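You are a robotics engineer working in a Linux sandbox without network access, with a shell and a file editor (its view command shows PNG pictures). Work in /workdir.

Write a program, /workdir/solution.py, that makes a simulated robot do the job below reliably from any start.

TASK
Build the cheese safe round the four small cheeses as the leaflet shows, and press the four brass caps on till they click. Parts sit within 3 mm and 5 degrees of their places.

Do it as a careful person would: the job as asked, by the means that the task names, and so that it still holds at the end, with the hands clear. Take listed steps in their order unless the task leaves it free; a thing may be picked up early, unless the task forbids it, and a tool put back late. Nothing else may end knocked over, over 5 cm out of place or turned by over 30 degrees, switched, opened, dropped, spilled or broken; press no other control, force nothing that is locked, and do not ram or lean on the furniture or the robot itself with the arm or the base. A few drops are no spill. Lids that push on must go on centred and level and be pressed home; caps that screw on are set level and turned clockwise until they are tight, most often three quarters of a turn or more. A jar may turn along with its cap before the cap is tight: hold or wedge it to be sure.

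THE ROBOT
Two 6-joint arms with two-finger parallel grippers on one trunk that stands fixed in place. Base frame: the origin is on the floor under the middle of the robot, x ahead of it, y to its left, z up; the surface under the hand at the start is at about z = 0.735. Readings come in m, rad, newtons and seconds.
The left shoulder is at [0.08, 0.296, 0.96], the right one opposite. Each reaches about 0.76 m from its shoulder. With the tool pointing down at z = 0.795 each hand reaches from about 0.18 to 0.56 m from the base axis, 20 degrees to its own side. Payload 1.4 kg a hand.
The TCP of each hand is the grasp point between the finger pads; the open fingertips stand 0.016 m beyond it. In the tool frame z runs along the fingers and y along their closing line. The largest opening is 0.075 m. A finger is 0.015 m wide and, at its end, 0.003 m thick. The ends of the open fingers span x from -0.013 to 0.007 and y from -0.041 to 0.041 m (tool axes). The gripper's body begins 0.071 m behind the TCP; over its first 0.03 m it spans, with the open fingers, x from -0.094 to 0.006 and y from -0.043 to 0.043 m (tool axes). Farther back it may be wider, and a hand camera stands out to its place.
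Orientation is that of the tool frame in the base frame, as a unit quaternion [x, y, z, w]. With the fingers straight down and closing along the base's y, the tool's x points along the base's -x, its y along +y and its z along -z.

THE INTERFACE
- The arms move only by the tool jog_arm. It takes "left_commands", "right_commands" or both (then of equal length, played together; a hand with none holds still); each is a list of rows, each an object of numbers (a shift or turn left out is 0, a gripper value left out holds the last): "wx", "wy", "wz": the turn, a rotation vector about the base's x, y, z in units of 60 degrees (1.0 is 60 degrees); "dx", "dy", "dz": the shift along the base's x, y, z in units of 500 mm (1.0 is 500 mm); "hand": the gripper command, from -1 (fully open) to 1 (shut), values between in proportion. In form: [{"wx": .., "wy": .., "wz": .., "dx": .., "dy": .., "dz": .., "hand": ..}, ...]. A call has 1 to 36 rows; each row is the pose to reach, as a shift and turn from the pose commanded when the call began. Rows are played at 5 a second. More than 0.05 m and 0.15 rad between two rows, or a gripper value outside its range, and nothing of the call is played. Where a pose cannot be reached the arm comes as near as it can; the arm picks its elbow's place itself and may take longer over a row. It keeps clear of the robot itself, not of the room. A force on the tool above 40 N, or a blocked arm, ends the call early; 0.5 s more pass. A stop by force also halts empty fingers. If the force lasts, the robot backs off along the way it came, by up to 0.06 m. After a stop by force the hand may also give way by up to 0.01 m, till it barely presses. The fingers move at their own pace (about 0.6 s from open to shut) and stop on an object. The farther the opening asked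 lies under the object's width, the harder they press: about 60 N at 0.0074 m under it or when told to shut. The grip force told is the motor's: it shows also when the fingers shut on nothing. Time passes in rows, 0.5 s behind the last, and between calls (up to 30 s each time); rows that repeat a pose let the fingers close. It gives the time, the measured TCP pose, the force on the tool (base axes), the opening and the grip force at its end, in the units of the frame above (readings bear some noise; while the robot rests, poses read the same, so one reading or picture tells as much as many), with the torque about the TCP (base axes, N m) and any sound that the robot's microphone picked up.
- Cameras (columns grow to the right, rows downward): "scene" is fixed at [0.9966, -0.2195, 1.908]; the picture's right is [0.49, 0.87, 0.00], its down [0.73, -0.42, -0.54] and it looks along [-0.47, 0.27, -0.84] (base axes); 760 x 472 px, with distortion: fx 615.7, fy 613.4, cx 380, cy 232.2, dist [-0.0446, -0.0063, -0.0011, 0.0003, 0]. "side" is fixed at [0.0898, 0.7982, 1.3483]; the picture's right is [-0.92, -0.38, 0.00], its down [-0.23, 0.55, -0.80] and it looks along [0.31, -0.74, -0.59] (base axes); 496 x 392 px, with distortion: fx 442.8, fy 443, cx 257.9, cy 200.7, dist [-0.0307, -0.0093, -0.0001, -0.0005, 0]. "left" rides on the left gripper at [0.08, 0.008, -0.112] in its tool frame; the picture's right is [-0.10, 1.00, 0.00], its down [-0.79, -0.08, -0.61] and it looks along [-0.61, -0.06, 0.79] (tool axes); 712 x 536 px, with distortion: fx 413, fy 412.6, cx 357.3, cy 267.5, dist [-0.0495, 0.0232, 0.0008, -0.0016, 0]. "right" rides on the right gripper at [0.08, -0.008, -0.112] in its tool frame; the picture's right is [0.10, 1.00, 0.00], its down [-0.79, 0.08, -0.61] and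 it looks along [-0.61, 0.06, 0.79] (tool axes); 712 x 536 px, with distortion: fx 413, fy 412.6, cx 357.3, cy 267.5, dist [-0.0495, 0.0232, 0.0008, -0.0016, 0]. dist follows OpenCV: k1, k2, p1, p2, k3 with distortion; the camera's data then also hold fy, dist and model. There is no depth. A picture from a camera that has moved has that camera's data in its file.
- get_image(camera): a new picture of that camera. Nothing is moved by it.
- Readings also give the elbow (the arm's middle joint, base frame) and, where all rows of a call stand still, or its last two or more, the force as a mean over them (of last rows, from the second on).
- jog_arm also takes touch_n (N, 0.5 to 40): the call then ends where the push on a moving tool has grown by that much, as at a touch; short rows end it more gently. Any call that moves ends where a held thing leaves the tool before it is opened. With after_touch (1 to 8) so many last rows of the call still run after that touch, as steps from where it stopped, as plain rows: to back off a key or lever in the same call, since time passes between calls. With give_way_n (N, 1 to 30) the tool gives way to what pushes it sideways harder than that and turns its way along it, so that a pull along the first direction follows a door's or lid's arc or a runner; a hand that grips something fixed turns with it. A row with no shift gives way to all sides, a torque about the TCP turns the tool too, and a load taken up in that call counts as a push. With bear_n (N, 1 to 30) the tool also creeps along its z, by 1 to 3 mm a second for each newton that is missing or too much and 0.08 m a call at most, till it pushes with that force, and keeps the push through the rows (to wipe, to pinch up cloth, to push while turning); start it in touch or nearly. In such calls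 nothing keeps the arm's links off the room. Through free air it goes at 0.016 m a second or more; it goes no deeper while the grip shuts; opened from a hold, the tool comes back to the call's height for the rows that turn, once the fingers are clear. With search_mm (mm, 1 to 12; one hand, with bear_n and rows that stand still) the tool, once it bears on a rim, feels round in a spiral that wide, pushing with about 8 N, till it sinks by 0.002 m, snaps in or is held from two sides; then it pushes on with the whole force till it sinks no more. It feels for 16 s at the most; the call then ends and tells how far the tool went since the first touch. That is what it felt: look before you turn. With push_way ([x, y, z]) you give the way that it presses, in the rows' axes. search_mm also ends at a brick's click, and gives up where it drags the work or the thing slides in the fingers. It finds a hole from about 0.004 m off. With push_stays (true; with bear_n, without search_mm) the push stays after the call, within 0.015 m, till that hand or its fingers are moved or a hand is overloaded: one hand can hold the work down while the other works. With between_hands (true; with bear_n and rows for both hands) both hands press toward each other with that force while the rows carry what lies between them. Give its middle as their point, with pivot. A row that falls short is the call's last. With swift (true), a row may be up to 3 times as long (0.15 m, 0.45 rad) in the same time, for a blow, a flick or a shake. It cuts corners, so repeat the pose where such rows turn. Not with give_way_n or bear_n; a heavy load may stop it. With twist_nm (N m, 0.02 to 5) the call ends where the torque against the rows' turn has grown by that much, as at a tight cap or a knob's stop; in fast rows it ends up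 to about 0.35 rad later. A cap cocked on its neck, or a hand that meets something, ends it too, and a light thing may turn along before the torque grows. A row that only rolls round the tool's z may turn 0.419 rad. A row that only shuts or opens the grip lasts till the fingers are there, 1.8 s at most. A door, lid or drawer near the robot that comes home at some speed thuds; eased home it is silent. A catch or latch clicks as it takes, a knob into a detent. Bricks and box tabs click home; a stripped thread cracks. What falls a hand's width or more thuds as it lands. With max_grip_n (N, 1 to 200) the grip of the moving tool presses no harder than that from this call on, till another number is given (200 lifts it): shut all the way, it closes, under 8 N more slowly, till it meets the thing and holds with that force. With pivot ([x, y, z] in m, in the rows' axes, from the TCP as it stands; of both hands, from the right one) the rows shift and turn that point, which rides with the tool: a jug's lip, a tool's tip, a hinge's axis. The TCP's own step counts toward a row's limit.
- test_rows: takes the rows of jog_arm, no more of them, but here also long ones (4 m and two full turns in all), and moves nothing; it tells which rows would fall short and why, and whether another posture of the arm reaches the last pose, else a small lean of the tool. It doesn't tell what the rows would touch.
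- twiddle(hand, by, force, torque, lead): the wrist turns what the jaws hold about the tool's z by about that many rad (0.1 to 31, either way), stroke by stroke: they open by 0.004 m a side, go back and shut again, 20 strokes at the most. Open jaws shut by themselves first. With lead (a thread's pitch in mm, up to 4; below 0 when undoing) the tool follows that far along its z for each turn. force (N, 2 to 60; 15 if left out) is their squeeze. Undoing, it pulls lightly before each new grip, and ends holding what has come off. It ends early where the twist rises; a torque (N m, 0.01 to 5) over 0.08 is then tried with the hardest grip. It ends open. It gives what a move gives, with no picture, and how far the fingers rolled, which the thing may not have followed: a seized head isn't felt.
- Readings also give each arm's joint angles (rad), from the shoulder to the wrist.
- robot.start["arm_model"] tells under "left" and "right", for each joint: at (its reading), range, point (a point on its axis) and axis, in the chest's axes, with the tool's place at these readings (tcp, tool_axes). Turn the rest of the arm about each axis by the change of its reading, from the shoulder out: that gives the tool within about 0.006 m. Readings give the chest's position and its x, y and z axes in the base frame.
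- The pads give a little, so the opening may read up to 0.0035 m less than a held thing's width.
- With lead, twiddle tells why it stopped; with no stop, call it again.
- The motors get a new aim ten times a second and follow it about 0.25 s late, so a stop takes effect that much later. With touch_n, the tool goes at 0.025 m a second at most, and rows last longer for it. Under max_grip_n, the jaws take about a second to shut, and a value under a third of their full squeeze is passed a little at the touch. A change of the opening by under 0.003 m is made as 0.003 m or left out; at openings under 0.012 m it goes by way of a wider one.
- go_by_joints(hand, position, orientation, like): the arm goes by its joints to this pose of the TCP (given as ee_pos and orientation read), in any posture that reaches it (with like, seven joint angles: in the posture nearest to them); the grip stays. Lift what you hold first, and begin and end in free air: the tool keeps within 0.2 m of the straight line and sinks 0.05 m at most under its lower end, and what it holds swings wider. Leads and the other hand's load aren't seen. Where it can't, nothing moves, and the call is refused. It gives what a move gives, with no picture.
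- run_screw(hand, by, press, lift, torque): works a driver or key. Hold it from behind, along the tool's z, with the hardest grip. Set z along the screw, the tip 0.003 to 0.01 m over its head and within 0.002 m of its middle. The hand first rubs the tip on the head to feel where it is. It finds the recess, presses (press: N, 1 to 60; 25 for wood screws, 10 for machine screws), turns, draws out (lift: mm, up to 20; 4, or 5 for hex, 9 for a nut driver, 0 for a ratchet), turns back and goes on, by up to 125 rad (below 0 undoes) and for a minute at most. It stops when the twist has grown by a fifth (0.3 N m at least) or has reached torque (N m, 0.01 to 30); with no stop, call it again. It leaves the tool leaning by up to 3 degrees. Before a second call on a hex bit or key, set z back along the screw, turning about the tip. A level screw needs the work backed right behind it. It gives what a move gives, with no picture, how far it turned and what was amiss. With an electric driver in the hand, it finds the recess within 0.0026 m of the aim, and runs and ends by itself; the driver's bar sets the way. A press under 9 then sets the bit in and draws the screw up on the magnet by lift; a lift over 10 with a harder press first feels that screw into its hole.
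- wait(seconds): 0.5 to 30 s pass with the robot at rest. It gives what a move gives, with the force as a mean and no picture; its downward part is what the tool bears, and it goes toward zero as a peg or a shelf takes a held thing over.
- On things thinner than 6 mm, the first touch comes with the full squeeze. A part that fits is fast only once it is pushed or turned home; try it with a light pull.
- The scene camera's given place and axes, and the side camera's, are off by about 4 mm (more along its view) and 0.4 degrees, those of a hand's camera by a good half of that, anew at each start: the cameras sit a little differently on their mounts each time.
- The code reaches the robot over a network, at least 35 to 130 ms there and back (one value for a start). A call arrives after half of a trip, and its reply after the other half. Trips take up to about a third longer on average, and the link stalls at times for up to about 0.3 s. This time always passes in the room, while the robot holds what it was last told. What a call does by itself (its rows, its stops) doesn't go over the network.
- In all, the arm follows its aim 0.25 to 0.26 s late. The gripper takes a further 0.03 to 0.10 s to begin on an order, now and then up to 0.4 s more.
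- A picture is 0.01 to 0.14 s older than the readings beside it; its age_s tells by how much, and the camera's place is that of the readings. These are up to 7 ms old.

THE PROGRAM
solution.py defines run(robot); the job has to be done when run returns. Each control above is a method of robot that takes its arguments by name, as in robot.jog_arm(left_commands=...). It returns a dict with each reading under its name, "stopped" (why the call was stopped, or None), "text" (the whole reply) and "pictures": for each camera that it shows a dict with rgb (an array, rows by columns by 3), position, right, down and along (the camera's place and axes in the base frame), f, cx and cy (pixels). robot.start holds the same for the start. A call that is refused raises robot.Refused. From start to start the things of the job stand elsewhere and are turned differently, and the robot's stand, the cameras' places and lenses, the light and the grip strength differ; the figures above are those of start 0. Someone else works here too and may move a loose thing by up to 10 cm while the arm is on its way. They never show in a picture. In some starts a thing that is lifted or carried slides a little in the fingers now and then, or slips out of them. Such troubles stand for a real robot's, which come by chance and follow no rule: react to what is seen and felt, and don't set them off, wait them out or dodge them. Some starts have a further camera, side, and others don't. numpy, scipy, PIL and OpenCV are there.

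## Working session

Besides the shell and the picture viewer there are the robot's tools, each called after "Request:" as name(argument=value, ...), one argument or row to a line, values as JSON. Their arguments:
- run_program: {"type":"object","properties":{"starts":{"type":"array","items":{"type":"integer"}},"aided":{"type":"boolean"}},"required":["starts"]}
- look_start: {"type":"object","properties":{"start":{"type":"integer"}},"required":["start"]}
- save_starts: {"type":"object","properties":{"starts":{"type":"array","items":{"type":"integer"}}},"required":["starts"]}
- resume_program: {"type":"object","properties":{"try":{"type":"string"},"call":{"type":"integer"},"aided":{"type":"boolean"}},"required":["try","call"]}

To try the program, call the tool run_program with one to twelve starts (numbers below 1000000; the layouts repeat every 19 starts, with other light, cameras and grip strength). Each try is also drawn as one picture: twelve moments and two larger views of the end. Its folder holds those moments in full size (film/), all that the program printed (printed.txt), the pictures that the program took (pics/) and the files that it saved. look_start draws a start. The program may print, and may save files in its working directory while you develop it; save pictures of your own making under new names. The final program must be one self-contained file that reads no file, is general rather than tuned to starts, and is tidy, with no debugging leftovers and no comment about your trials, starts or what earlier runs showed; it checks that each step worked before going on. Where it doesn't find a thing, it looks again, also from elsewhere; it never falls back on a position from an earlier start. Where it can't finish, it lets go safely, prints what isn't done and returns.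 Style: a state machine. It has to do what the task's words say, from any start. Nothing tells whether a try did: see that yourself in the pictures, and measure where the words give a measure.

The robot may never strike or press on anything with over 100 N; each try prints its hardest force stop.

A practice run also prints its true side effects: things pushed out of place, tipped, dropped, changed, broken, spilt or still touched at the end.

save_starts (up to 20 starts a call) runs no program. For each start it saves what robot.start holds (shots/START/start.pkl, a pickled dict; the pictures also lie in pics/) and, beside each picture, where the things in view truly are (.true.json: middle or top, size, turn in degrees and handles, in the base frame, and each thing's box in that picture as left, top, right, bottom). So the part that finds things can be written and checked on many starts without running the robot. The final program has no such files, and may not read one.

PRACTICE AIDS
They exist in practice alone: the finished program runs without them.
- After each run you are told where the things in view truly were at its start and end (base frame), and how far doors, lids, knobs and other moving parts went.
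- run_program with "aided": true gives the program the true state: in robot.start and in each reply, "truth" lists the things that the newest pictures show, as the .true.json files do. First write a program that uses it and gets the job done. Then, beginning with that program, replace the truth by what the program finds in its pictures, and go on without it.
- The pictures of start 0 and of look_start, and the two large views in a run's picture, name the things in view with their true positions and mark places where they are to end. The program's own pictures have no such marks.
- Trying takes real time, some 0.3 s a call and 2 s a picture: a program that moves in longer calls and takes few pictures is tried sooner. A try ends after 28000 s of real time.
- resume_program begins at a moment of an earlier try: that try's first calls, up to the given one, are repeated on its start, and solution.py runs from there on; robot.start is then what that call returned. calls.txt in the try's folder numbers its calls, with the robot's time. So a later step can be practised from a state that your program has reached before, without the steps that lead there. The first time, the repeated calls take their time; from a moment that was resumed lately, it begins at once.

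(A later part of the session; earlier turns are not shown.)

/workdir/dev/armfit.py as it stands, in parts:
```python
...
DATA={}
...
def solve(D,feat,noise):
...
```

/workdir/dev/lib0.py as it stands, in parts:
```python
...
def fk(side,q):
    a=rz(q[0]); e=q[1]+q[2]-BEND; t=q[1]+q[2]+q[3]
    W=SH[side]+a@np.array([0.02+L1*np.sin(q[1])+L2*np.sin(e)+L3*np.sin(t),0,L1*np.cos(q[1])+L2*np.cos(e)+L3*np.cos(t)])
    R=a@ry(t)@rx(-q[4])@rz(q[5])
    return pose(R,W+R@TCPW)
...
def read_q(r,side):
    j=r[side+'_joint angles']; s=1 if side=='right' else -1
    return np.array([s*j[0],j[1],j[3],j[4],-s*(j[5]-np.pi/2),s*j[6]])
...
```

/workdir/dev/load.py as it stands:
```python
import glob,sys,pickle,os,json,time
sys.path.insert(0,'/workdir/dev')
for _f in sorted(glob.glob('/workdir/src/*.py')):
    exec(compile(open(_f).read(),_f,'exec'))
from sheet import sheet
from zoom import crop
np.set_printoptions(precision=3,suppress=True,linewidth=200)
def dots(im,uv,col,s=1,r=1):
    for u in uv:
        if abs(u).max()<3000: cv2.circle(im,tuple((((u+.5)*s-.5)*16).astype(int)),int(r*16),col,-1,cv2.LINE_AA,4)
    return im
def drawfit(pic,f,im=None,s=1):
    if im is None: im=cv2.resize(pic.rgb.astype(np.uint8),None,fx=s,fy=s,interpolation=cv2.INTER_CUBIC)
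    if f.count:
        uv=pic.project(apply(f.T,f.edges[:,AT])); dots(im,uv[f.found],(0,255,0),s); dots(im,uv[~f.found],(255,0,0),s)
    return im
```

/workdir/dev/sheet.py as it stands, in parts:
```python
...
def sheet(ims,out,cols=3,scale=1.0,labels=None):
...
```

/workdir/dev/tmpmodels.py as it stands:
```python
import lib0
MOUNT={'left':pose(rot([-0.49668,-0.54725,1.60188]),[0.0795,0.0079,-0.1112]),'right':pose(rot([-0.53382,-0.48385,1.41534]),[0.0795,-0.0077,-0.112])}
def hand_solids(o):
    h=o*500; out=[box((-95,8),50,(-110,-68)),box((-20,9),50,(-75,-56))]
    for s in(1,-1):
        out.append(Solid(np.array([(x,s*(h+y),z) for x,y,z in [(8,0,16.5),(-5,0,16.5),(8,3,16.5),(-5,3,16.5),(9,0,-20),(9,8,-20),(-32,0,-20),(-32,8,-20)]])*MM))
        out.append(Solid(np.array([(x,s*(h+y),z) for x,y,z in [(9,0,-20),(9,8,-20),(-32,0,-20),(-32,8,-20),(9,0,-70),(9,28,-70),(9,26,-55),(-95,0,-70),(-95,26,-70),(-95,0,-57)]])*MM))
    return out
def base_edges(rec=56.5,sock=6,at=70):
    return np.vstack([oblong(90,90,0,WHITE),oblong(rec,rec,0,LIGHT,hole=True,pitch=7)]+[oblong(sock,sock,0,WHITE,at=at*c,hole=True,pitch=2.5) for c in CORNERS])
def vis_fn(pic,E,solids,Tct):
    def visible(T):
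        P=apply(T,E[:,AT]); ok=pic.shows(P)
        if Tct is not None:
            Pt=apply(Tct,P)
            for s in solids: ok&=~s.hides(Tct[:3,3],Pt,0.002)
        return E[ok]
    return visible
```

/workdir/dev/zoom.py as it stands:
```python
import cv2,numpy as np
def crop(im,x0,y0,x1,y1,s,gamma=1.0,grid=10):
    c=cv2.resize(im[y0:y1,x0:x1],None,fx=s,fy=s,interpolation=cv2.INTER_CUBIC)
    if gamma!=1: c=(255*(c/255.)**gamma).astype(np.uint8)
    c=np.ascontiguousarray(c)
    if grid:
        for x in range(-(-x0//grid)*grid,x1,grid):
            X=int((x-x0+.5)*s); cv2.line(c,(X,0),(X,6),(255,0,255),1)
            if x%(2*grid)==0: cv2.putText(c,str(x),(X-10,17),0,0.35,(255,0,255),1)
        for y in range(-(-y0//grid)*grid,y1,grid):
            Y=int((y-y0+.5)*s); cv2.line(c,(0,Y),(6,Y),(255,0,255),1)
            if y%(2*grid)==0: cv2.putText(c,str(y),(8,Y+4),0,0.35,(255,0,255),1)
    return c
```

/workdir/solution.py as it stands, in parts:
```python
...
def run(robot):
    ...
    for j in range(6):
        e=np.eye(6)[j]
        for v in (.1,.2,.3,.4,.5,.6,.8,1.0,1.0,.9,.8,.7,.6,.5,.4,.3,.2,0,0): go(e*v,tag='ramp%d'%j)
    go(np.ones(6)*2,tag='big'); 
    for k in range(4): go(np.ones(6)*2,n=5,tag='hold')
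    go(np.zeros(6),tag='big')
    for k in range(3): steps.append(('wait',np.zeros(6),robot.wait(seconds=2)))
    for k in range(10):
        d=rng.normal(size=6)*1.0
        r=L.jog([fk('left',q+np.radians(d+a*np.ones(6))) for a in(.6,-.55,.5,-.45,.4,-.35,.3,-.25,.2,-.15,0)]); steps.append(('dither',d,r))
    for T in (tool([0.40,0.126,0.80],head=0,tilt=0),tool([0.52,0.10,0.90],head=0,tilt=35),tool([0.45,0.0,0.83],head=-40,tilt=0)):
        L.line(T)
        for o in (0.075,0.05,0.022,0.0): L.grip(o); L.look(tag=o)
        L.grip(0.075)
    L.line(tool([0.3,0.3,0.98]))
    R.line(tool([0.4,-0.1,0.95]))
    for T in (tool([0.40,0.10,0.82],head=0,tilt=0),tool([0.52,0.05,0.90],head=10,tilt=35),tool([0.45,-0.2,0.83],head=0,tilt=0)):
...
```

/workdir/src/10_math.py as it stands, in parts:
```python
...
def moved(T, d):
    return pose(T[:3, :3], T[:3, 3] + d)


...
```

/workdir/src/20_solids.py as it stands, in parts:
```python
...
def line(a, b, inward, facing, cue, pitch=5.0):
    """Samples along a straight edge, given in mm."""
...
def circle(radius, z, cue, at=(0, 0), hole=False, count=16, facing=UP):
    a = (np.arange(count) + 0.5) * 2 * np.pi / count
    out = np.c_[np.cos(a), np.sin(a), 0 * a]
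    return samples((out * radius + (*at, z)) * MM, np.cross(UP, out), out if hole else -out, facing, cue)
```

Request:
run_program(
  starts=[0],
)

```text
start 0: the program crashed; ended at 125 s after 133 calls; force stops 0; side effects: none; picture: runs/006_start0/film.png
truly, at the start (base frame, m): marble base middle [0.436, 0.126, 0.749], turned -87.0 degrees; grooved post middle [0.52, 0.434, 0.815], turned -74.0 degrees; grooved post middle [0.534, 0.384, 0.815], turned -74.0 degrees; grooved post middle [0.549, 0.334, 0.815], turned -74.0 degrees; grooved post middle [0.563, 0.285, 0.815], turned -74.0 degrees; slatted rack middle [0.519, -0.046, 0.759], turned 92.0 degrees; small round cheese middle [0.248, 0.254, 0.753], turned -24.0 degrees; small round cheese middle [0.248, 0.171, 0.752], turned 14.0 degrees; small round cheese middle [0.29, 0.104, 0.756], turned 52.0 degrees; small round cheese middle [0.279, 0.021, 0.756], turned 78.0 degrees; mesh panel middle [0.283, 0.387, 0.794], turned -90.0 degrees; mesh panel middle [0.333, 0.387, 0.794], turned -90.0 degrees; mesh panel middle [0.383, 0.387, 0.794], turned -90.0 degrees; mesh panel middle [0.433, 0.387, 0.794], turned -90.0 degrees; green roof middle [0.335, -0.116, 0.759], turned -97.0 degrees; brass acorn cap middle [0.529, -0.157, 0.744], turned 120.0 degrees
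truly, at the end (base frame, m): marble base middle [0.436, 0.126, 0.749], turned -87.0 degrees; grooved post middle [0.52, 0.434, 0.815], turned -74.0 degrees; grooved post middle [0.534, 0.384, 0.815], turned -74.0 degrees; grooved post middle [0.549, 0.334, 0.815], turned -74.0 degrees; grooved post middle [0.563, 0.285, 0.815], turned -74.0 degrees; slatted rack middle [0.519, -0.046, 0.759], turned 92.0 degrees; small round cheese middle [0.248, 0.254, 0.753], turned -24.0 degrees; small round cheese middle [0.248, 0.171, 0.752], turned 14.0 degrees; small round cheese middle [0.29, 0.104, 0.756], turned 52.0 degrees; small round cheese middle [0.279, 0.021, 0.756], turned 78.0 degrees; mesh panel middle [0.283, 0.387, 0.794], turned -90.0 degrees; mesh panel middle [0.333, 0.387, 0.794], turned -90.0 degrees; mesh panel middle [0.383, 0.387, 0.794], turned -90.0 degrees; mesh panel middle [0.433, 0.387, 0.794], turned -90.0 degrees; green roof middle [0.335, -0.116, 0.759], turned -97.0 degrees; brass acorn cap middle [0.529, -0.157, 0.744], turned 120.0 degrees
Traceback (most recent call last):
  File "solution.py", line 21, in run
    r=L.jog([fk('left',q+np.radians(d+a*np.ones(6))) for a in(.6,-.55,.5,-.45,.4,-.35,.3,-.25,.2,-.15,0)]); steps.append(('dither',d,r))
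  File "/workdir/dev/lib0.py", line 57, in jog
    s.r=s.robot.jog_arm(**{s.side+'_commands':s.rows(poses,hand)},**kw); s.cmd=poses[-1]
        ~~~~~~~~~~~~~~~^^^^^^^^^^^^^^^^^^^^^^^^^^^^^^^^^^^^^^^^^^^^^^^^
Refused: row 1 steps farther than a row can; nothing moved
```

```bash
cd /workdir; sed -i 's/d=rng.normal(size=6)\*1.0/d=rng.uniform(-1,1,size=6)*0.7/' solution.py
```

```text
(no output)
```

Request:
run_program(
  starts=[0],
  aided=true,
)

```text
start 0: the program ran to its end; ended at 187 s after 199 calls; force stops 0; side effects: none; picture: runs/007_start0/film.png
truly, at the start (base frame, m): marble base middle [0.436, 0.126, 0.749], turned -87.0 degrees; grooved post middle [0.52, 0.434, 0.815], turned -74.0 degrees; grooved post middle [0.534, 0.384, 0.815], turned -74.0 degrees; grooved post middle [0.549, 0.334, 0.815], turned -74.0 degrees; grooved post middle [0.563, 0.285, 0.815], turned -74.0 degrees; slatted rack middle [0.519, -0.046, 0.759], turned 92.0 degrees; small round cheese middle [0.248, 0.254, 0.753], turned -24.0 degrees; small round cheese middle [0.248, 0.171, 0.752], turned 14.0 degrees; small round cheese middle [0.29, 0.104, 0.756], turned 52.0 degrees; small round cheese middle [0.279, 0.021, 0.756], turned 78.0 degrees; mesh panel middle [0.283, 0.387, 0.794], turned -90.0 degrees; mesh panel middle [0.333, 0.387, 0.794], turned -90.0 degrees; mesh panel middle [0.383, 0.387, 0.794], turned -90.0 degrees; mesh panel middle [0.433, 0.387, 0.794], turned -90.0 degrees; green roof middle [0.335, -0.116, 0.759], turned -97.0 degrees; brass acorn cap middle [0.529, -0.157, 0.744], turned 120.0 degrees
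truly, at the end (base frame, m): marble base middle [0.436, 0.126, 0.749], turned -87.0 degrees; grooved post middle [0.52, 0.434, 0.815], turned -74.0 degrees; grooved post middle [0.534, 0.384, 0.815], turned -74.0 degrees; grooved post middle [0.549, 0.334, 0.815], turned -74.0 degrees; grooved post middle [0.563, 0.285, 0.815], turned -74.0 degrees; slatted rack middle [0.519, -0.046, 0.759], turned 92.0 degrees; small round cheese middle [0.248, 0.254, 0.753], turned -24.0 degrees; small round cheese middle [0.248, 0.171, 0.752], turned 14.0 degrees; small round cheese middle [0.29, 0.104, 0.756], turned 52.0 degrees; small round cheese middle [0.279, 0.021, 0.756], turned 78.0 degrees; mesh panel middle [0.283, 0.387, 0.794], turned -90.0 degrees; mesh panel middle [0.333, 0.387, 0.794], turned -90.0 degrees; mesh panel middle [0.383, 0.387, 0.794], turned -90.0 degrees; mesh panel middle [0.433, 0.387, 0.794], turned -90.0 degrees; green roof middle [0.335, -0.116, 0.759], turned -97.0 degrees; brass acorn cap middle [0.529, -0.157, 0.744], turned 120.0 degrees
```

```bash
cd /workdir; cat > dev/t.py <<'EOF'
import sys,glob; sys.path.insert(0,'/workdir/dev')
from lib0 import *
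np.set_printoptions(linewidth=220,formatter={'float':lambda x:'%5.2f'%x})
d=pickle.load(open(sorted(glob.glob('runs/*/log.pkl'))[-1],'rb')); q=d['q']
def est(r):
    qr=read_q(r,'left'); T=fk('left',qr); J=np.array([(fk('left',qr+1e-5*e)[:3,3]-T[:3,3])/1e-5 for e in np.eye(6)]).T
    return qr+np.linalg.solve(J.T@J/1e-4**2+np.eye(6)/1e-3**2,J.T@(r['left_ee_pos']-T[:3,3])/1e-4**2)
for j in range(6):
    S=[s for s in d['steps'] if s[0]=='ramp%d'%j]
    if j==0: print(np.array([s[1][j] for s in S]))
    print(np.array([np.degrees(est(s[2])-q)[j] for s in S]))
for t,dq,r in d['steps']:
    if not t.startswith('ramp'): print(t,r['clock'],np.degrees(est(r)-q)-dq,(np.array(r['left_ee_pos'])-fk('left',q+np.radians(dq))[:3,3])*1000,r['left_wrist_force'])
EOF
python3 dev/t.py
```

```text
[ 0.10  0.20  0.30  0.40  0.50  0.60  0.80  1.00  1.00  0.90  0.80  0.70  0.60  0.50  0.40  0.30  0.20  0.00  0.00]
[ 0.16  0.21  0.30  0.25  0.37  0.46  0.70  0.94  0.93  0.87  0.73  0.63  0.67  0.65  0.63  0.52  0.52  0.29  0.29]
[ 0.04  0.05  0.07  0.22  0.14  0.19  0.55  0.53  0.55  0.55  0.55  0.55  0.68  0.65  0.65  0.65  0.66  0.52  0.49]
[-0.04  0.33  0.34  0.34  0.35  0.35  0.50  1.02  1.02  1.01  0.65  0.52  0.49  0.33  0.35  0.13  0.09 -0.10 -0.07]
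[ 0.14  0.14  0.13  0.33  0.27  0.29  0.45  0.60  0.59  0.59  0.95  0.93  0.91  0.98  0.94  0.21  0.21  0.20  0.20]
[-0.20  0.19  0.19  0.19  0.22  0.49  0.49  0.79  0.79  0.79  0.78  0.80  0.79  0.80  0.50  0.49  0.50  0.21  0.21]
[ 0.06  0.06  0.46  0.35  0.35  0.35  0.64  0.53  0.53  0.53  0.52  0.53  0.53  0.52  0.52  0.52  0.12  0.12  0.12]
big 96.5 [-0.16 -0.07 -0.81  0.29 -0.30 -0.16] [ 2.61 -3.42  3.84] [-1.0, 0.2, 0.3]
hold 98.1 [-0.15 -0.12 -0.77  0.23 -0.40 -0.27] [ 2.61 -3.72  4.04] [-0.1, -0.2, 0.0]
hold 99.7 [-0.15 -0.12 -0.77  0.25 -0.41 -0.27] [ 2.51 -3.72  4.04] [-1.4, -0.4, 0.6]
hold 101.3 [-0.19 -0.11 -0.76  0.24 -0.31 -0.27] [ 2.51 -3.72  3.94] [0.0, 0.0, 0.2]
hold 102.9 [-0.18 -0.11 -0.76  0.24 -0.30 -0.27] [ 2.51 -3.62  3.94] [-0.1, 0.5, 0.3]
big 103.7 [ 0.05  1.18 -0.65  0.77  0.27  0.24] [-1.00  1.90 -5.80] [-3.8, 2.2, -1.7]
wait 106.2 [ 0.04  1.12 -0.63  0.76  0.38  0.35] [-0.90  2.20 -5.50] [0.7, -0.7, -1.1]
wait 108.8 [ 0.03  1.10 -0.64  0.76  0.38  0.35] [-0.80  2.10 -5.30] [1.0, 0.1, -1.3]
wait 111.3 [ 0.05  1.12 -0.67  0.72  0.38  0.35] [-0.50  2.10 -5.30] [0.0, 0.4, -0.5]
dither 114.1 [ 0.03  0.21  0.04 -0.05 -0.16  0.06] [-0.41 -0.00 -1.71] [1.7, -0.3, -0.5]
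dither 116.9 [-0.04  0.39  0.17 -0.12  0.01  0.01] [-1.07  0.15 -3.58] [-2.2, 0.0, 0.2]
dither 119.7 [ 0.04  0.18 -0.19  0.23 -0.20  0.09] [-0.31 -0.09 -0.50] [-2.1, 0.4, -1.7]
dither 122.5 [ 0.08  0.22 -0.12 -0.18 -0.11 -0.03] [ 1.09 -0.22 -0.91] [-2.2, 0.9, -0.8]
dither 125.3 [-0.00  0.16 -0.14  0.06 -0.05 -0.02] [ 0.15 -0.25 -0.49] [0.5, -0.3, 0.7]
dither 128.0 [-0.19  0.07  0.06 -0.09  0.05 -0.12] [-0.56 -1.25 -0.72] [0.2, 0.0, -0.2]
dither 130.8 [ 0.02  0.22 -0.09  0.14  0.08  0.03] [-0.23  0.58 -1.22] [-4.8, 1.3, -1.4]
dither 133.6 [ 0.14  0.11 -0.10  0.02 -0.19  0.17] [ 0.45  0.50 -0.32] [1.0, -0.3, 1.1]
dither 136.4 [-0.06  0.08 -0.13  0.15  0.02 -0.07] [-0.19 -0.36 -0.04] [0.2, 0.5, -0.5]
dither 139.2 [ 0.06 -0.01  0.01  0.05 -0.04  0.10] [-0.11  0.48  0.04] [-1.8, 0.6, -0.9]
```

```bash
cd /workdir; cat > dev/plot.py <<'EOF'
import numpy as np, cv2
def scatter(series,title='',size=(420,300),xl=None,yl=None):
    W,H=size; im=np.full((H,W,3),255,np.uint8); X=np.concatenate([s[0] for s in series]); Y=np.concatenate([s[1] for s in series])
    xl=xl or (X.min(),X.max()); yl=yl or (Y.min(),Y.max())
    f=lambda x,y:(int(30+(x-xl[0])/(xl[1]-xl[0]+1e-9)*(W-40)),int(H-20-(y-yl[0])/(yl[1]-yl[0]+1e-9)*(H-40)))
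    cv2.line(im,f(xl[0],0),f(xl[1],0),(180,)*3); cv2.line(im,f(0,yl[0]),f(0,yl[1]),(180,)*3)
    cols=[(255,0,0),(0,0,255),(0,160,0),(0,0,0),(255,140,0),(160,0,160)]
    for k,s in enumerate(series):
        for x,y in zip(s[0],s[1]): cv2.circle(im,f(np.clip(x,*xl),np.clip(y,*yl)),2,cols[k%6],-1)
    cv2.putText(im,'%s x[%.2f,%.2f] y[%.2f,%.2f]'%(title,*xl,*yl),(5,14),0,0.45,(0,0,0),1); return im
EOF
cat > dev/t.py <<'EOF'
__name__='x'
exec(open('/workdir/dev/armfit.py').read()); from plot import scatter
rows=[]
for key,D in DATA.items():
    ds=([0,0,.008],[0,0,-.008],[0,.008,0],[0,-.008,0],[.008,0,0],[-.008,0,0]); k=0
    for i,d in enumerate(D):
        if i==0: continue
        if d['tag']=='pose': prev=D[i-1]['qc']; k=0
        else: prev=lib0.ik(key[1],moved(lib0.fk(key[1],d['qc']),ds[k])); k+=1
        rows.append(np.r_[np.degrees(d['qc']-prev),np.degrees(d['q']-d['qc']),d['tau'],d['tag']=='pose'])
R=np.array(rows); P=R[R[:,-1]==1]; B=R[R[:,-1]==0]
ims=[scatter([(np.tanh(P[:,j]/10)*5,P[:,6+j]),(B[:,j],B[:,6+j])],'j%d'%j,xl=(-5,5),yl=(-1.2,1.2)) for j in range(6)]
ims+=[scatter([(P[P[:,j]>2,12+j],P[P[:,j]>2,6+j]),(P[P[:,j]<-2,12+j],P[P[:,j]<-2,6+j])],'tau%d'%j,yl=(-1.2,1.2)) for j in (1,2,3)]
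sheet(ims,'v/a.png',cols=3)
EOF
python3 dev/t.py
```

```text
(no output)
```

View /workdir/v/a.png

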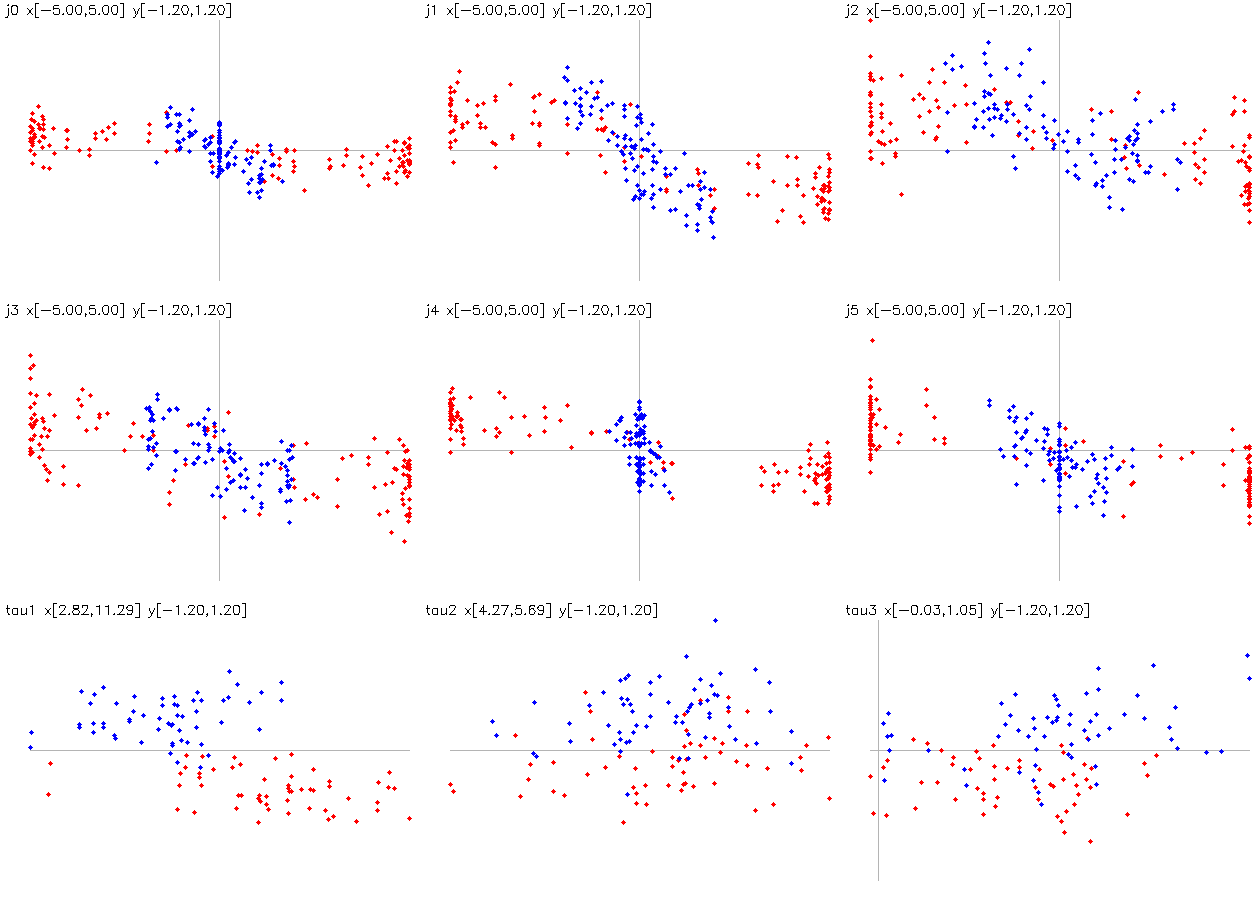

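```bash
cd /workdir; ls; ls src dev runs; wc -l src/*.py dev/*.py; cat src/00_head.py src/10_math.py src/20_solids.py
```

```text
dev
pics
runs
shots
solution.py
src
start0
v
dev:
__pycache__
armfit.py
basefits.pkl
fit0.py
geom.py
kin_check.py
lib0.py
load.py
plot.py
sheet.py
t.py
tmpmodels.py
zoom.py

runs:
002_start7
003_start0
004_start0
005_start0
005_start1
005_start10
006_start0
007_start0

src:
00_head.py
10_math.py
20_solids.py
30_camera.py
40_fit.py
   14 src/00_head.py
   87 src/10_math.py
   74 src/20_solids.py
   63 src/30_camera.py
   98 src/40_fit.py
   55 dev/armfit.py
   45 dev/fit0.py
   22 dev/geom.py
   19 dev/kin_check.py
   75 dev/lib0.py
   16 dev/load.py
   10 dev/plot.py
    9 dev/sheet.py
   14 dev/t.py
   18 dev/tmpmodels.py
   13 dev/zoom.py
  632 total
"""Build the little cheese safe: rack, cheeses, posts, panels, roof and caps, in the leaflet's order."""
import itertools

import cv2
import numpy as np
from scipy.spatial import ConvexHull
from scipy.spatial.transform import Rotation

MM = 0.001
DEG = np.pi / 180
UP = np.array([0.0, 0.0, 1.0])
SIDES = ("left", "right")
TABLE = 0.735


# ---------------------------------------------------------------- rigid motions
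# A pose is a 4 x 4 matrix. A small change of one is six numbers: a shift, then a turn.

def unit(v):
    v = np.asarray(v, float)
    return v / (np.linalg.norm(v, axis=-1, keepdims=True) + 1e-12)


def rot(v):
    return cv2.Rodrigues(np.asarray(v, float))[0]


def rotvec(R):
    return Rotation.from_matrix(R).as_rotvec()


def rx(a):
    return rot([a, 0, 0])


def ry(a):
    return rot([0, a, 0])


def rz(a):
    return rot([0, 0, a])


def pose(R=None, p=(0, 0, 0)):
    T = np.eye(4)
    if R is not None:
        T[:3, :3] = R
    T[:3, 3] = p
    return T


def shift(x, y, z):
    return pose(None, (x, y, z))


def moved(T, d):
    return pose(T[:3, :3], T[:3, 3] + d)


def inv(T):
    return pose(T[:3, :3].T, -T[:3, :3].T @ T[:3, 3])


def apply(T, P):
    return np.asarray(P) @ T[:3, :3].T + T[:3, 3]


def step_pose(d):
    return pose(rot(d[3:]), d[:3])


def pose_step(T):
    return np.r_[T[:3, 3], rotvec(T[:3, :3])]


def adjoint(T):
    """Carries a small change from the axes of T into the axes that T is given in."""
    R, (x, y, z) = T[:3, :3], T[:3, 3]
    A = np.zeros((6, 6))
    A[:3, :3] = A[3:, 3:] = R
    A[:3, 3:] = np.array([[0, -z, y], [z, 0, -x], [-y, x, 0]]) @ R
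    return A


def spread(shifts, turns):
    """Covariance of a pose from its standard deviations in mm and degrees."""
    return np.diag(np.r_[np.ones(3) * shifts * MM, np.ones(3) * turns * DEG] ** 2)


def heading(v):
    return np.arctan2(v[1], v[0])


def wrap(a, period=2 * np.pi):
    return (a + period / 2) % period - period / 2


def lean(T):
    """Angle between the z axis of a pose and the vertical."""
    return np.arccos(np.clip(T[2, 2], -1, 1))


# ---------------------------------------------------------------- solids and edges

class Solid:
    """A convex body, kept as its corners and the planes of its faces."""

    def __init__(self, corners):
        self.corners = np.asarray(corners, float)
        planes = np.unique(np.round(ConvexHull(self.corners).equations, 6), axis=0)
        self.normals, self.offsets = planes[:, :3], planes[:, 3]
        self.middle = (self.corners.min(0) + self.corners.max(0)) / 2
        self.radius = np.linalg.norm(self.corners - self.middle, axis=1).max()

    def gap(self, P):
        """How far points lie outside (never more than truly); negative inside."""
        return (P @ self.normals.T + self.offsets).max(-1)

    def hides(self, eye, P, margin):
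        """Which points have this body, grown by margin, between them and the eye."""
        start = self.normals @ eye + self.offsets - margin
        rate = (P - eye) @ self.normals.T
        t = -start / np.where(np.abs(rate) < 1e-12, 1e-12, rate)
        enter = np.where(rate < 0, t, 0).max(1)
        return enter < np.minimum(np.where(rate >= 0, t, 1).min(1), 1)


def box(x, y, z):
    """A block from three ranges in mm; a single number is a half width about zero."""
    ranges = [(-v, v) if np.isscalar(v) else v for v in (x, y, z)]
    return Solid(np.array(list(itertools.product(*ranges))) * MM)


def drum(*rings, at=(0, 0), sides=12):
    """A turned body from (radius, height) pairs in mm."""
    a = np.arange(sides) * 2 * np.pi / sides
    return Solid(np.array([(at[0] + r * np.cos(t), at[1] + r * np.sin(t), z) for r, z in rings for t in a]) * MM)


# An edge sample is one row: its place, the edge's direction, the way into the face that it bounds,
# that face's normal (zero for an outline that is seen from all round) and the cue that it shows in.
AT, ALONG, INWARD, FACING, CUE = slice(0, 3), slice(3, 6), slice(6, 9), slice(9, 12), 12
WHITE, GREEN, LIGHT, BRASS, DARK, ANY = range(6)


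def samples(P, along, inward, facing, cue):
    P = np.atleast_2d(P)
    parts = [np.broadcast_to(v, P.shape) for v in (P, unit(along), unit(inward), facing)]
    return np.c_[np.hstack(parts), np.full(len(P), cue)]


def line(a, b, inward, facing, cue, pitch=5.0):
    """Samples along a straight edge, given in mm."""
    a, b = np.array(a, float), np.array(b, float)
    length = np.linalg.norm(b - a)
    end = min(0.25, 2.0 / length)
    t = np.linspace(end, 1 - end, max(2, int(length / pitch)))[:, None]
    return samples((a + (b - a) * t) * MM, b - a, inward, facing, cue)


CORNERS = np.array([(1, 1), (-1, 1), (-1, -1), (1, -1)])


def oblong(half_x, half_y, z, cue, at=(0, 0), hole=False, pitch=5.0):
    """Samples round a level rectangle that faces up, or round a hole in such a face."""
    K = np.c_[CORNERS * (half_x, half_y) + at, np.full(4, z)]
    return np.vstack([line(a, b, np.cross(UP, b - a) * (-1 if hole else 1), UP, cue, pitch)
                      for a, b in zip(K, np.roll(K, -1, 0))])


def circle(radius, z, cue, at=(0, 0), hole=False, count=16, facing=UP):
    a = (np.arange(count) + 0.5) * 2 * np.pi / count
    out = np.c_[np.cos(a), np.sin(a), 0 * a]
    return samples((out * radius + (*at, z)) * MM, np.cross(UP, out), out if hole else -out, facing, cue)
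```

```bash
cd /workdir; cat src/30_camera.py src/40_fit.py; cat dev/load.py dev/tmpmodels.py
```

```text
# ---------------------------------------------------------------- pictures

class Picture:
    """One picture with its lens, and the cue maps in which the parts' edges are sought."""

    def __init__(self, camera, data):
        self.camera = camera
        self.rgb = np.asarray(data["rgb"], np.float32)
        self.focal = np.array([data["f"], data.get("fy", data["f"])])
        self.centre = np.array([data["cx"], data["cy"]]) - 0.5
        self.dist = np.asarray(data.get("dist", np.zeros(5)), float)
        self.size = np.array(self.rgb.shape[1::-1])
        u, _, v = np.linalg.svd(np.array([data["right"], data["down"], data["along"]]).T)
        self.given = pose(u @ v, data["position"])
        self.maps = {}

    def project(self, P):
        xy = P[..., :2] / np.maximum(P[..., 2:], 1e-3)
        x, y = xy[..., 0], xy[..., 1]
        k1, k2, p1, p2 = self.dist[:4]
        r = np.minimum(x * x + y * y, 1.6)
        gain = 1 + r * (k1 + k2 * r)
        bent = np.stack([x * gain + 2 * p1 * x * y + p2 * (r + 2 * x * x),
                         y * gain + 2 * p2 * x * y + p1 * (r + 2 * y * y)], -1)
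        return bent * self.focal + self.centre

    def rays(self, uv):
        K = np.array([[self.focal[0], 0, self.centre[0]], [0, self.focal[1], self.centre[1]], [0, 0, 1]])
        xy = cv2.undistortPoints(np.asarray(uv, float).reshape(-1, 1, 2), K, self.dist).reshape(-1, 2)
        return np.c_[xy, np.ones(len(xy))]

    def shows(self, P, border=4):
        uv = self.project(P)
        return (P[..., 2] > 0.02) & np.all((uv > border) & (uv < self.size - 1 - border), -1)

    def cues(self, blur):
        """Maps in which a part stands out by about one from what is round it."""
        if blur not in self.maps:
            if blur == 0:
                r, g, b = cv2.split(np.log(cv2.GaussianBlur(self.rgb, (0, 0), 0.7) + 12))
                light = (r + g + b) / 3
                self.maps[0] = np.stack([b / 0.45, (g - r) / 0.3, light / 0.25,
                                         (0.3 * r + 0.7 * g - b) / 0.35, -light / 0.5, light / 0.2])
            else:
                self.maps[blur] = np.stack([cv2.GaussianBlur(m, (0, 0), blur) for m in self.cues(0)])
        return self.maps[blur]


def pick(image, uv):
    uv = uv.astype(np.float32)
    return cv2.remap(image, uv[..., 0], uv[..., 1], cv2.INTER_LINEAR, borderMode=cv2.BORDER_REPLICATE)


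def contrast(maps, cue, inside, outside):
    """How well the cue maps step down from the inside points to the outside ones; edges run along axis 1."""
    step = np.zeros(inside.shape[:2], np.float32)
    for c in np.unique(cue):
        own = cue == c
        d = pick(maps[c], inside[:, own]) - pick(maps[c], outside[:, own])
        step[:, own] = np.abs(d) * 0.7 if c == ANY else d
    return np.clip(step, -0.4, 1)


# ---------------------------------------------------------------- fitting a shape to a picture

class Outline:
    """Edge samples of a shape at a pose T in the camera's axes, as they fall in the picture."""

    def __init__(self, picture, edges, T):
        self.edges, self.cue = edges, edges[:, CUE].astype(int)
        P = apply(T, edges[:, AT])
        self.uv = picture.project(P)
        along = unit(picture.project(P + 1e-4 * edges[:, ALONG] @ T[:3, :3].T) - self.uv)
        normal = np.c_[-along[:, 1], along[:, 0]]
        inward = picture.project(P + 1e-4 * edges[:, INWARD] @ T[:3, :3].T) - self.uv
        self.normal = normal * np.where((normal * inward).sum(1) < 0, -1, 1)[:, None]
        n = self.normal * picture.focal / P[:, 2:]
        pull = np.c_[n, -(n * P[:, :2]).sum(1) / P[:, 2]] @ T[:3, :3]
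        self.slope = np.c_[pull, np.cross(edges[:, AT], pull)]      # pixels along the normal per change of pose


def search_pose(picture, edges, T, cov, rng):
    """Coarse to fine random search for the pose, among those that cov allows, whose edges show best."""
    edges = edges[::max(1, len(edges) // 130)]
    outline = Outline(picture, edges, T)
    root = np.linalg.cholesky(cov + np.eye(6) * 1e-14)
    slope = outline.slope @ root
    gram = slope.T @ slope / len(slope)
    reach = np.sqrt(np.trace(gram))
    if reach < 1.2:
        return T
    levels = [w for w in (12, 8, 5, 3, 2, 1.5) if w <= max(1.5, 0.6 * reach)]
    z = np.vstack([np.zeros((1, 6)), rng.normal(size=(int(np.clip(120 * reach, 300, 1800)), 6)) * 1.25])
    for width in levels + [1.5]:
        d = z @ root.T
        R = T[:3, :3] @ Rotation.from_rotvec(d[:, 3:]).as_matrix()
        P = edges[:, AT] @ R.transpose(0, 2, 1) + apply(T, d[:, :3])[:, None]
        uv = picture.project(P.astype(np.float32))
        step = contrast(picture.cues(width / 2 if width > 2 else 0), outline.cue,
                        uv + outline.normal * width, uv - outline.normal * width)
        step[np.any((uv < 1) | (uv > picture.size - 2), -1)] = 0.15
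        order = np.argsort(0.006 * (z ** 2).sum(1) - step.mean(1))
        best = z[order[:24]]
        jitter = np.linalg.cholesky(np.linalg.inv(gram * (3.0 / width) ** 2 + np.eye(6) * 3))
        z = np.vstack([best, np.repeat(best, 18, 0) + rng.normal(size=(24 * 18, 6)) @ jitter.T])
    return T @ step_pose(root @ best[0])


def find_edges(picture, outline, reach):
    """For each sample: the distance to the likeliest edge along its normal, and how clear that edge is."""
    s = np.arange(-np.ceil(reach) - 2, np.ceil(reach) + 2.1, 0.5)
    path = outline.uv + s[:, None, None] * outline.normal
    beside = np.c_[-outline.normal[:, 1], outline.normal[:, 0]]
    colour = sum(pick(picture.rgb, path + beside * k) for k in (-1.0, 0.0, 1.0)) / 3
    change = np.linalg.norm(colour[3:] + colour[2:-1] - colour[1:-2] - colour[:-3], axis=2) / 2
    middle, s = (path[1:-2] + path[2:-1]) / 2, (s[1:-2] + s[2:-1]) / 2
    clear = contrast(picture.cues(0), outline.cue, middle + 1.5 * outline.normal, middle - 1.5 * outline.normal)
    clear = np.where(outline.cue == ANY, np.maximum(clear, np.minimum(change / 25, 0.7)), clear)
    peak = np.zeros(change.shape, bool)
    peak[1:-1] = (change[1:-1] >= change[2:]) & (change[1:-1] > change[:-2]) & (change[1:-1] > 3)
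    merit = peak * np.maximum(clear, 0) * np.sqrt(np.minimum(change, 30)) * np.exp(-(s[:, None] / reach) ** 2)
    k, i = np.clip(merit.argmax(0), 1, len(s) - 2), np.arange(len(outline.uv))
    a, b, c = change[k - 1, i], change[k, i], change[k + 1, i]
    offset = s[k] + 0.5 * np.clip(0.5 * (a - c) / np.minimum(a - 2 * b + c, -1e-6), -1, 1)
    return offset, np.where(merit[k, i] > 0, np.clip((clear[k, i] - 0.1) / 0.5, 0, 1), 0)


class Fit:
    """What a picture tells of a pose: information and evidence about its change from the expected one."""

    def __init__(self, picture, visible, expected, cov, rng, noise=0.35):
        self.T, self.share, self.count, self.surprise = expected, 0.0, 0, 0.0
        edges = visible(expected)
        if len(edges) < 8:
            return
        T = search_pose(picture, edges, expected, cov, rng)
        prior = np.linalg.inv(cov + np.eye(6) * 1e-14)
        for turn, reach in enumerate((3.5, 2.5, 2.0, 1.5)):
            if turn < 2:
                edges = visible(T)
                if len(edges) < 8:
                    return
            outline = Outline(picture, edges, T)
            offset, clear = find_edges(picture, outline, reach)
            now = pose_step(inv(expected) @ T)
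            wanted = offset + outline.slope @ now
            for _ in range(4):
                miss = wanted - outline.slope @ now
                weight = clear / (1 + (miss / (0.4 * reach)) ** 2) ** 2
                weight /= noise ** 2 * (3 + weight.sum() / 25)       # neighbouring samples share their errors
                self.information = outline.slope.T @ (outline.slope * weight[:, None])
                self.evidence = outline.slope.T @ (wanted * weight)
                now = np.linalg.solve(prior + self.information, self.evidence)
            T = expected @ step_pose(now)
        self.T, self.edges = T, edges
        self.miss = wanted - outline.slope @ now
        self.found = (clear > 0.3) & (np.abs(self.miss) < 1.0)
        self.count, self.share = len(edges), self.found.mean()
        self.surprise = now @ prior @ now

import glob,sys,pickle,os,json,time
sys.path.insert(0,'/workdir/dev')
for _f in sorted(glob.glob('/workdir/src/*.py')):
    exec(compile(open(_f).read(),_f,'exec'))
from sheet import sheet
from zoom import crop
np.set_printoptions(precision=3,suppress=True,linewidth=200)
def dots(im,uv,col,s=1,r=1):
    for u in uv:
        if abs(u).max()<3000: cv2.circle(im,tuple((((u+.5)*s-.5)*16).astype(int)),int(r*16),col,-1,cv2.LINE_AA,4)
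    return im
def drawfit(pic,f,im=None,s=1):
    if im is None: im=cv2.resize(pic.rgb.astype(np.uint8),None,fx=s,fy=s,interpolation=cv2.INTER_CUBIC)
    if f.count:
        uv=pic.project(apply(f.T,f.edges[:,AT])); dots(im,uv[f.found],(0,255,0),s); dots(im,uv[~f.found],(255,0,0),s)
    return im
import lib0
MOUNT={'left':pose(rot([-0.49668,-0.54725,1.60188]),[0.0795,0.0079,-0.1112]),'right':pose(rot([-0.53382,-0.48385,1.41534]),[0.0795,-0.0077,-0.112])}
def hand_solids(o):
    h=o*500; out=[box((-95,8),50,(-110,-68)),box((-20,9),50,(-75,-56))]
    for s in(1,-1):
        out.append(Solid(np.array([(x,s*(h+y),z) for x,y,z in [(8,0,16.5),(-5,0,16.5),(8,3,16.5),(-5,3,16.5),(9,0,-20),(9,8,-20),(-32,0,-20),(-32,8,-20)]])*MM))
        out.append(Solid(np.array([(x,s*(h+y),z) for x,y,z in [(9,0,-20),(9,8,-20),(-32,0,-20),(-32,8,-20),(9,0,-70),(9,28,-70),(9,26,-55),(-95,0,-70),(-95,26,-70),(-95,0,-57)]])*MM))
    return out
def base_edges(rec=56.5,sock=6,at=70):
    return np.vstack([oblong(90,90,0,WHITE),oblong(rec,rec,0,LIGHT,hole=True,pitch=7)]+[oblong(sock,sock,0,WHITE,at=at*c,hole=True,pitch=2.5) for c in CORNERS])
def vis_fn(pic,E,solids,Tct):
    def visible(T):
        P=apply(T,E[:,AT]); ok=pic.shows(P)
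        if Tct is not None:
            Pt=apply(Tct,P)
            for s in solids: ok&=~s.hides(Tct[:3,3],Pt,0.002)
        return E[ok]
    return visible
```

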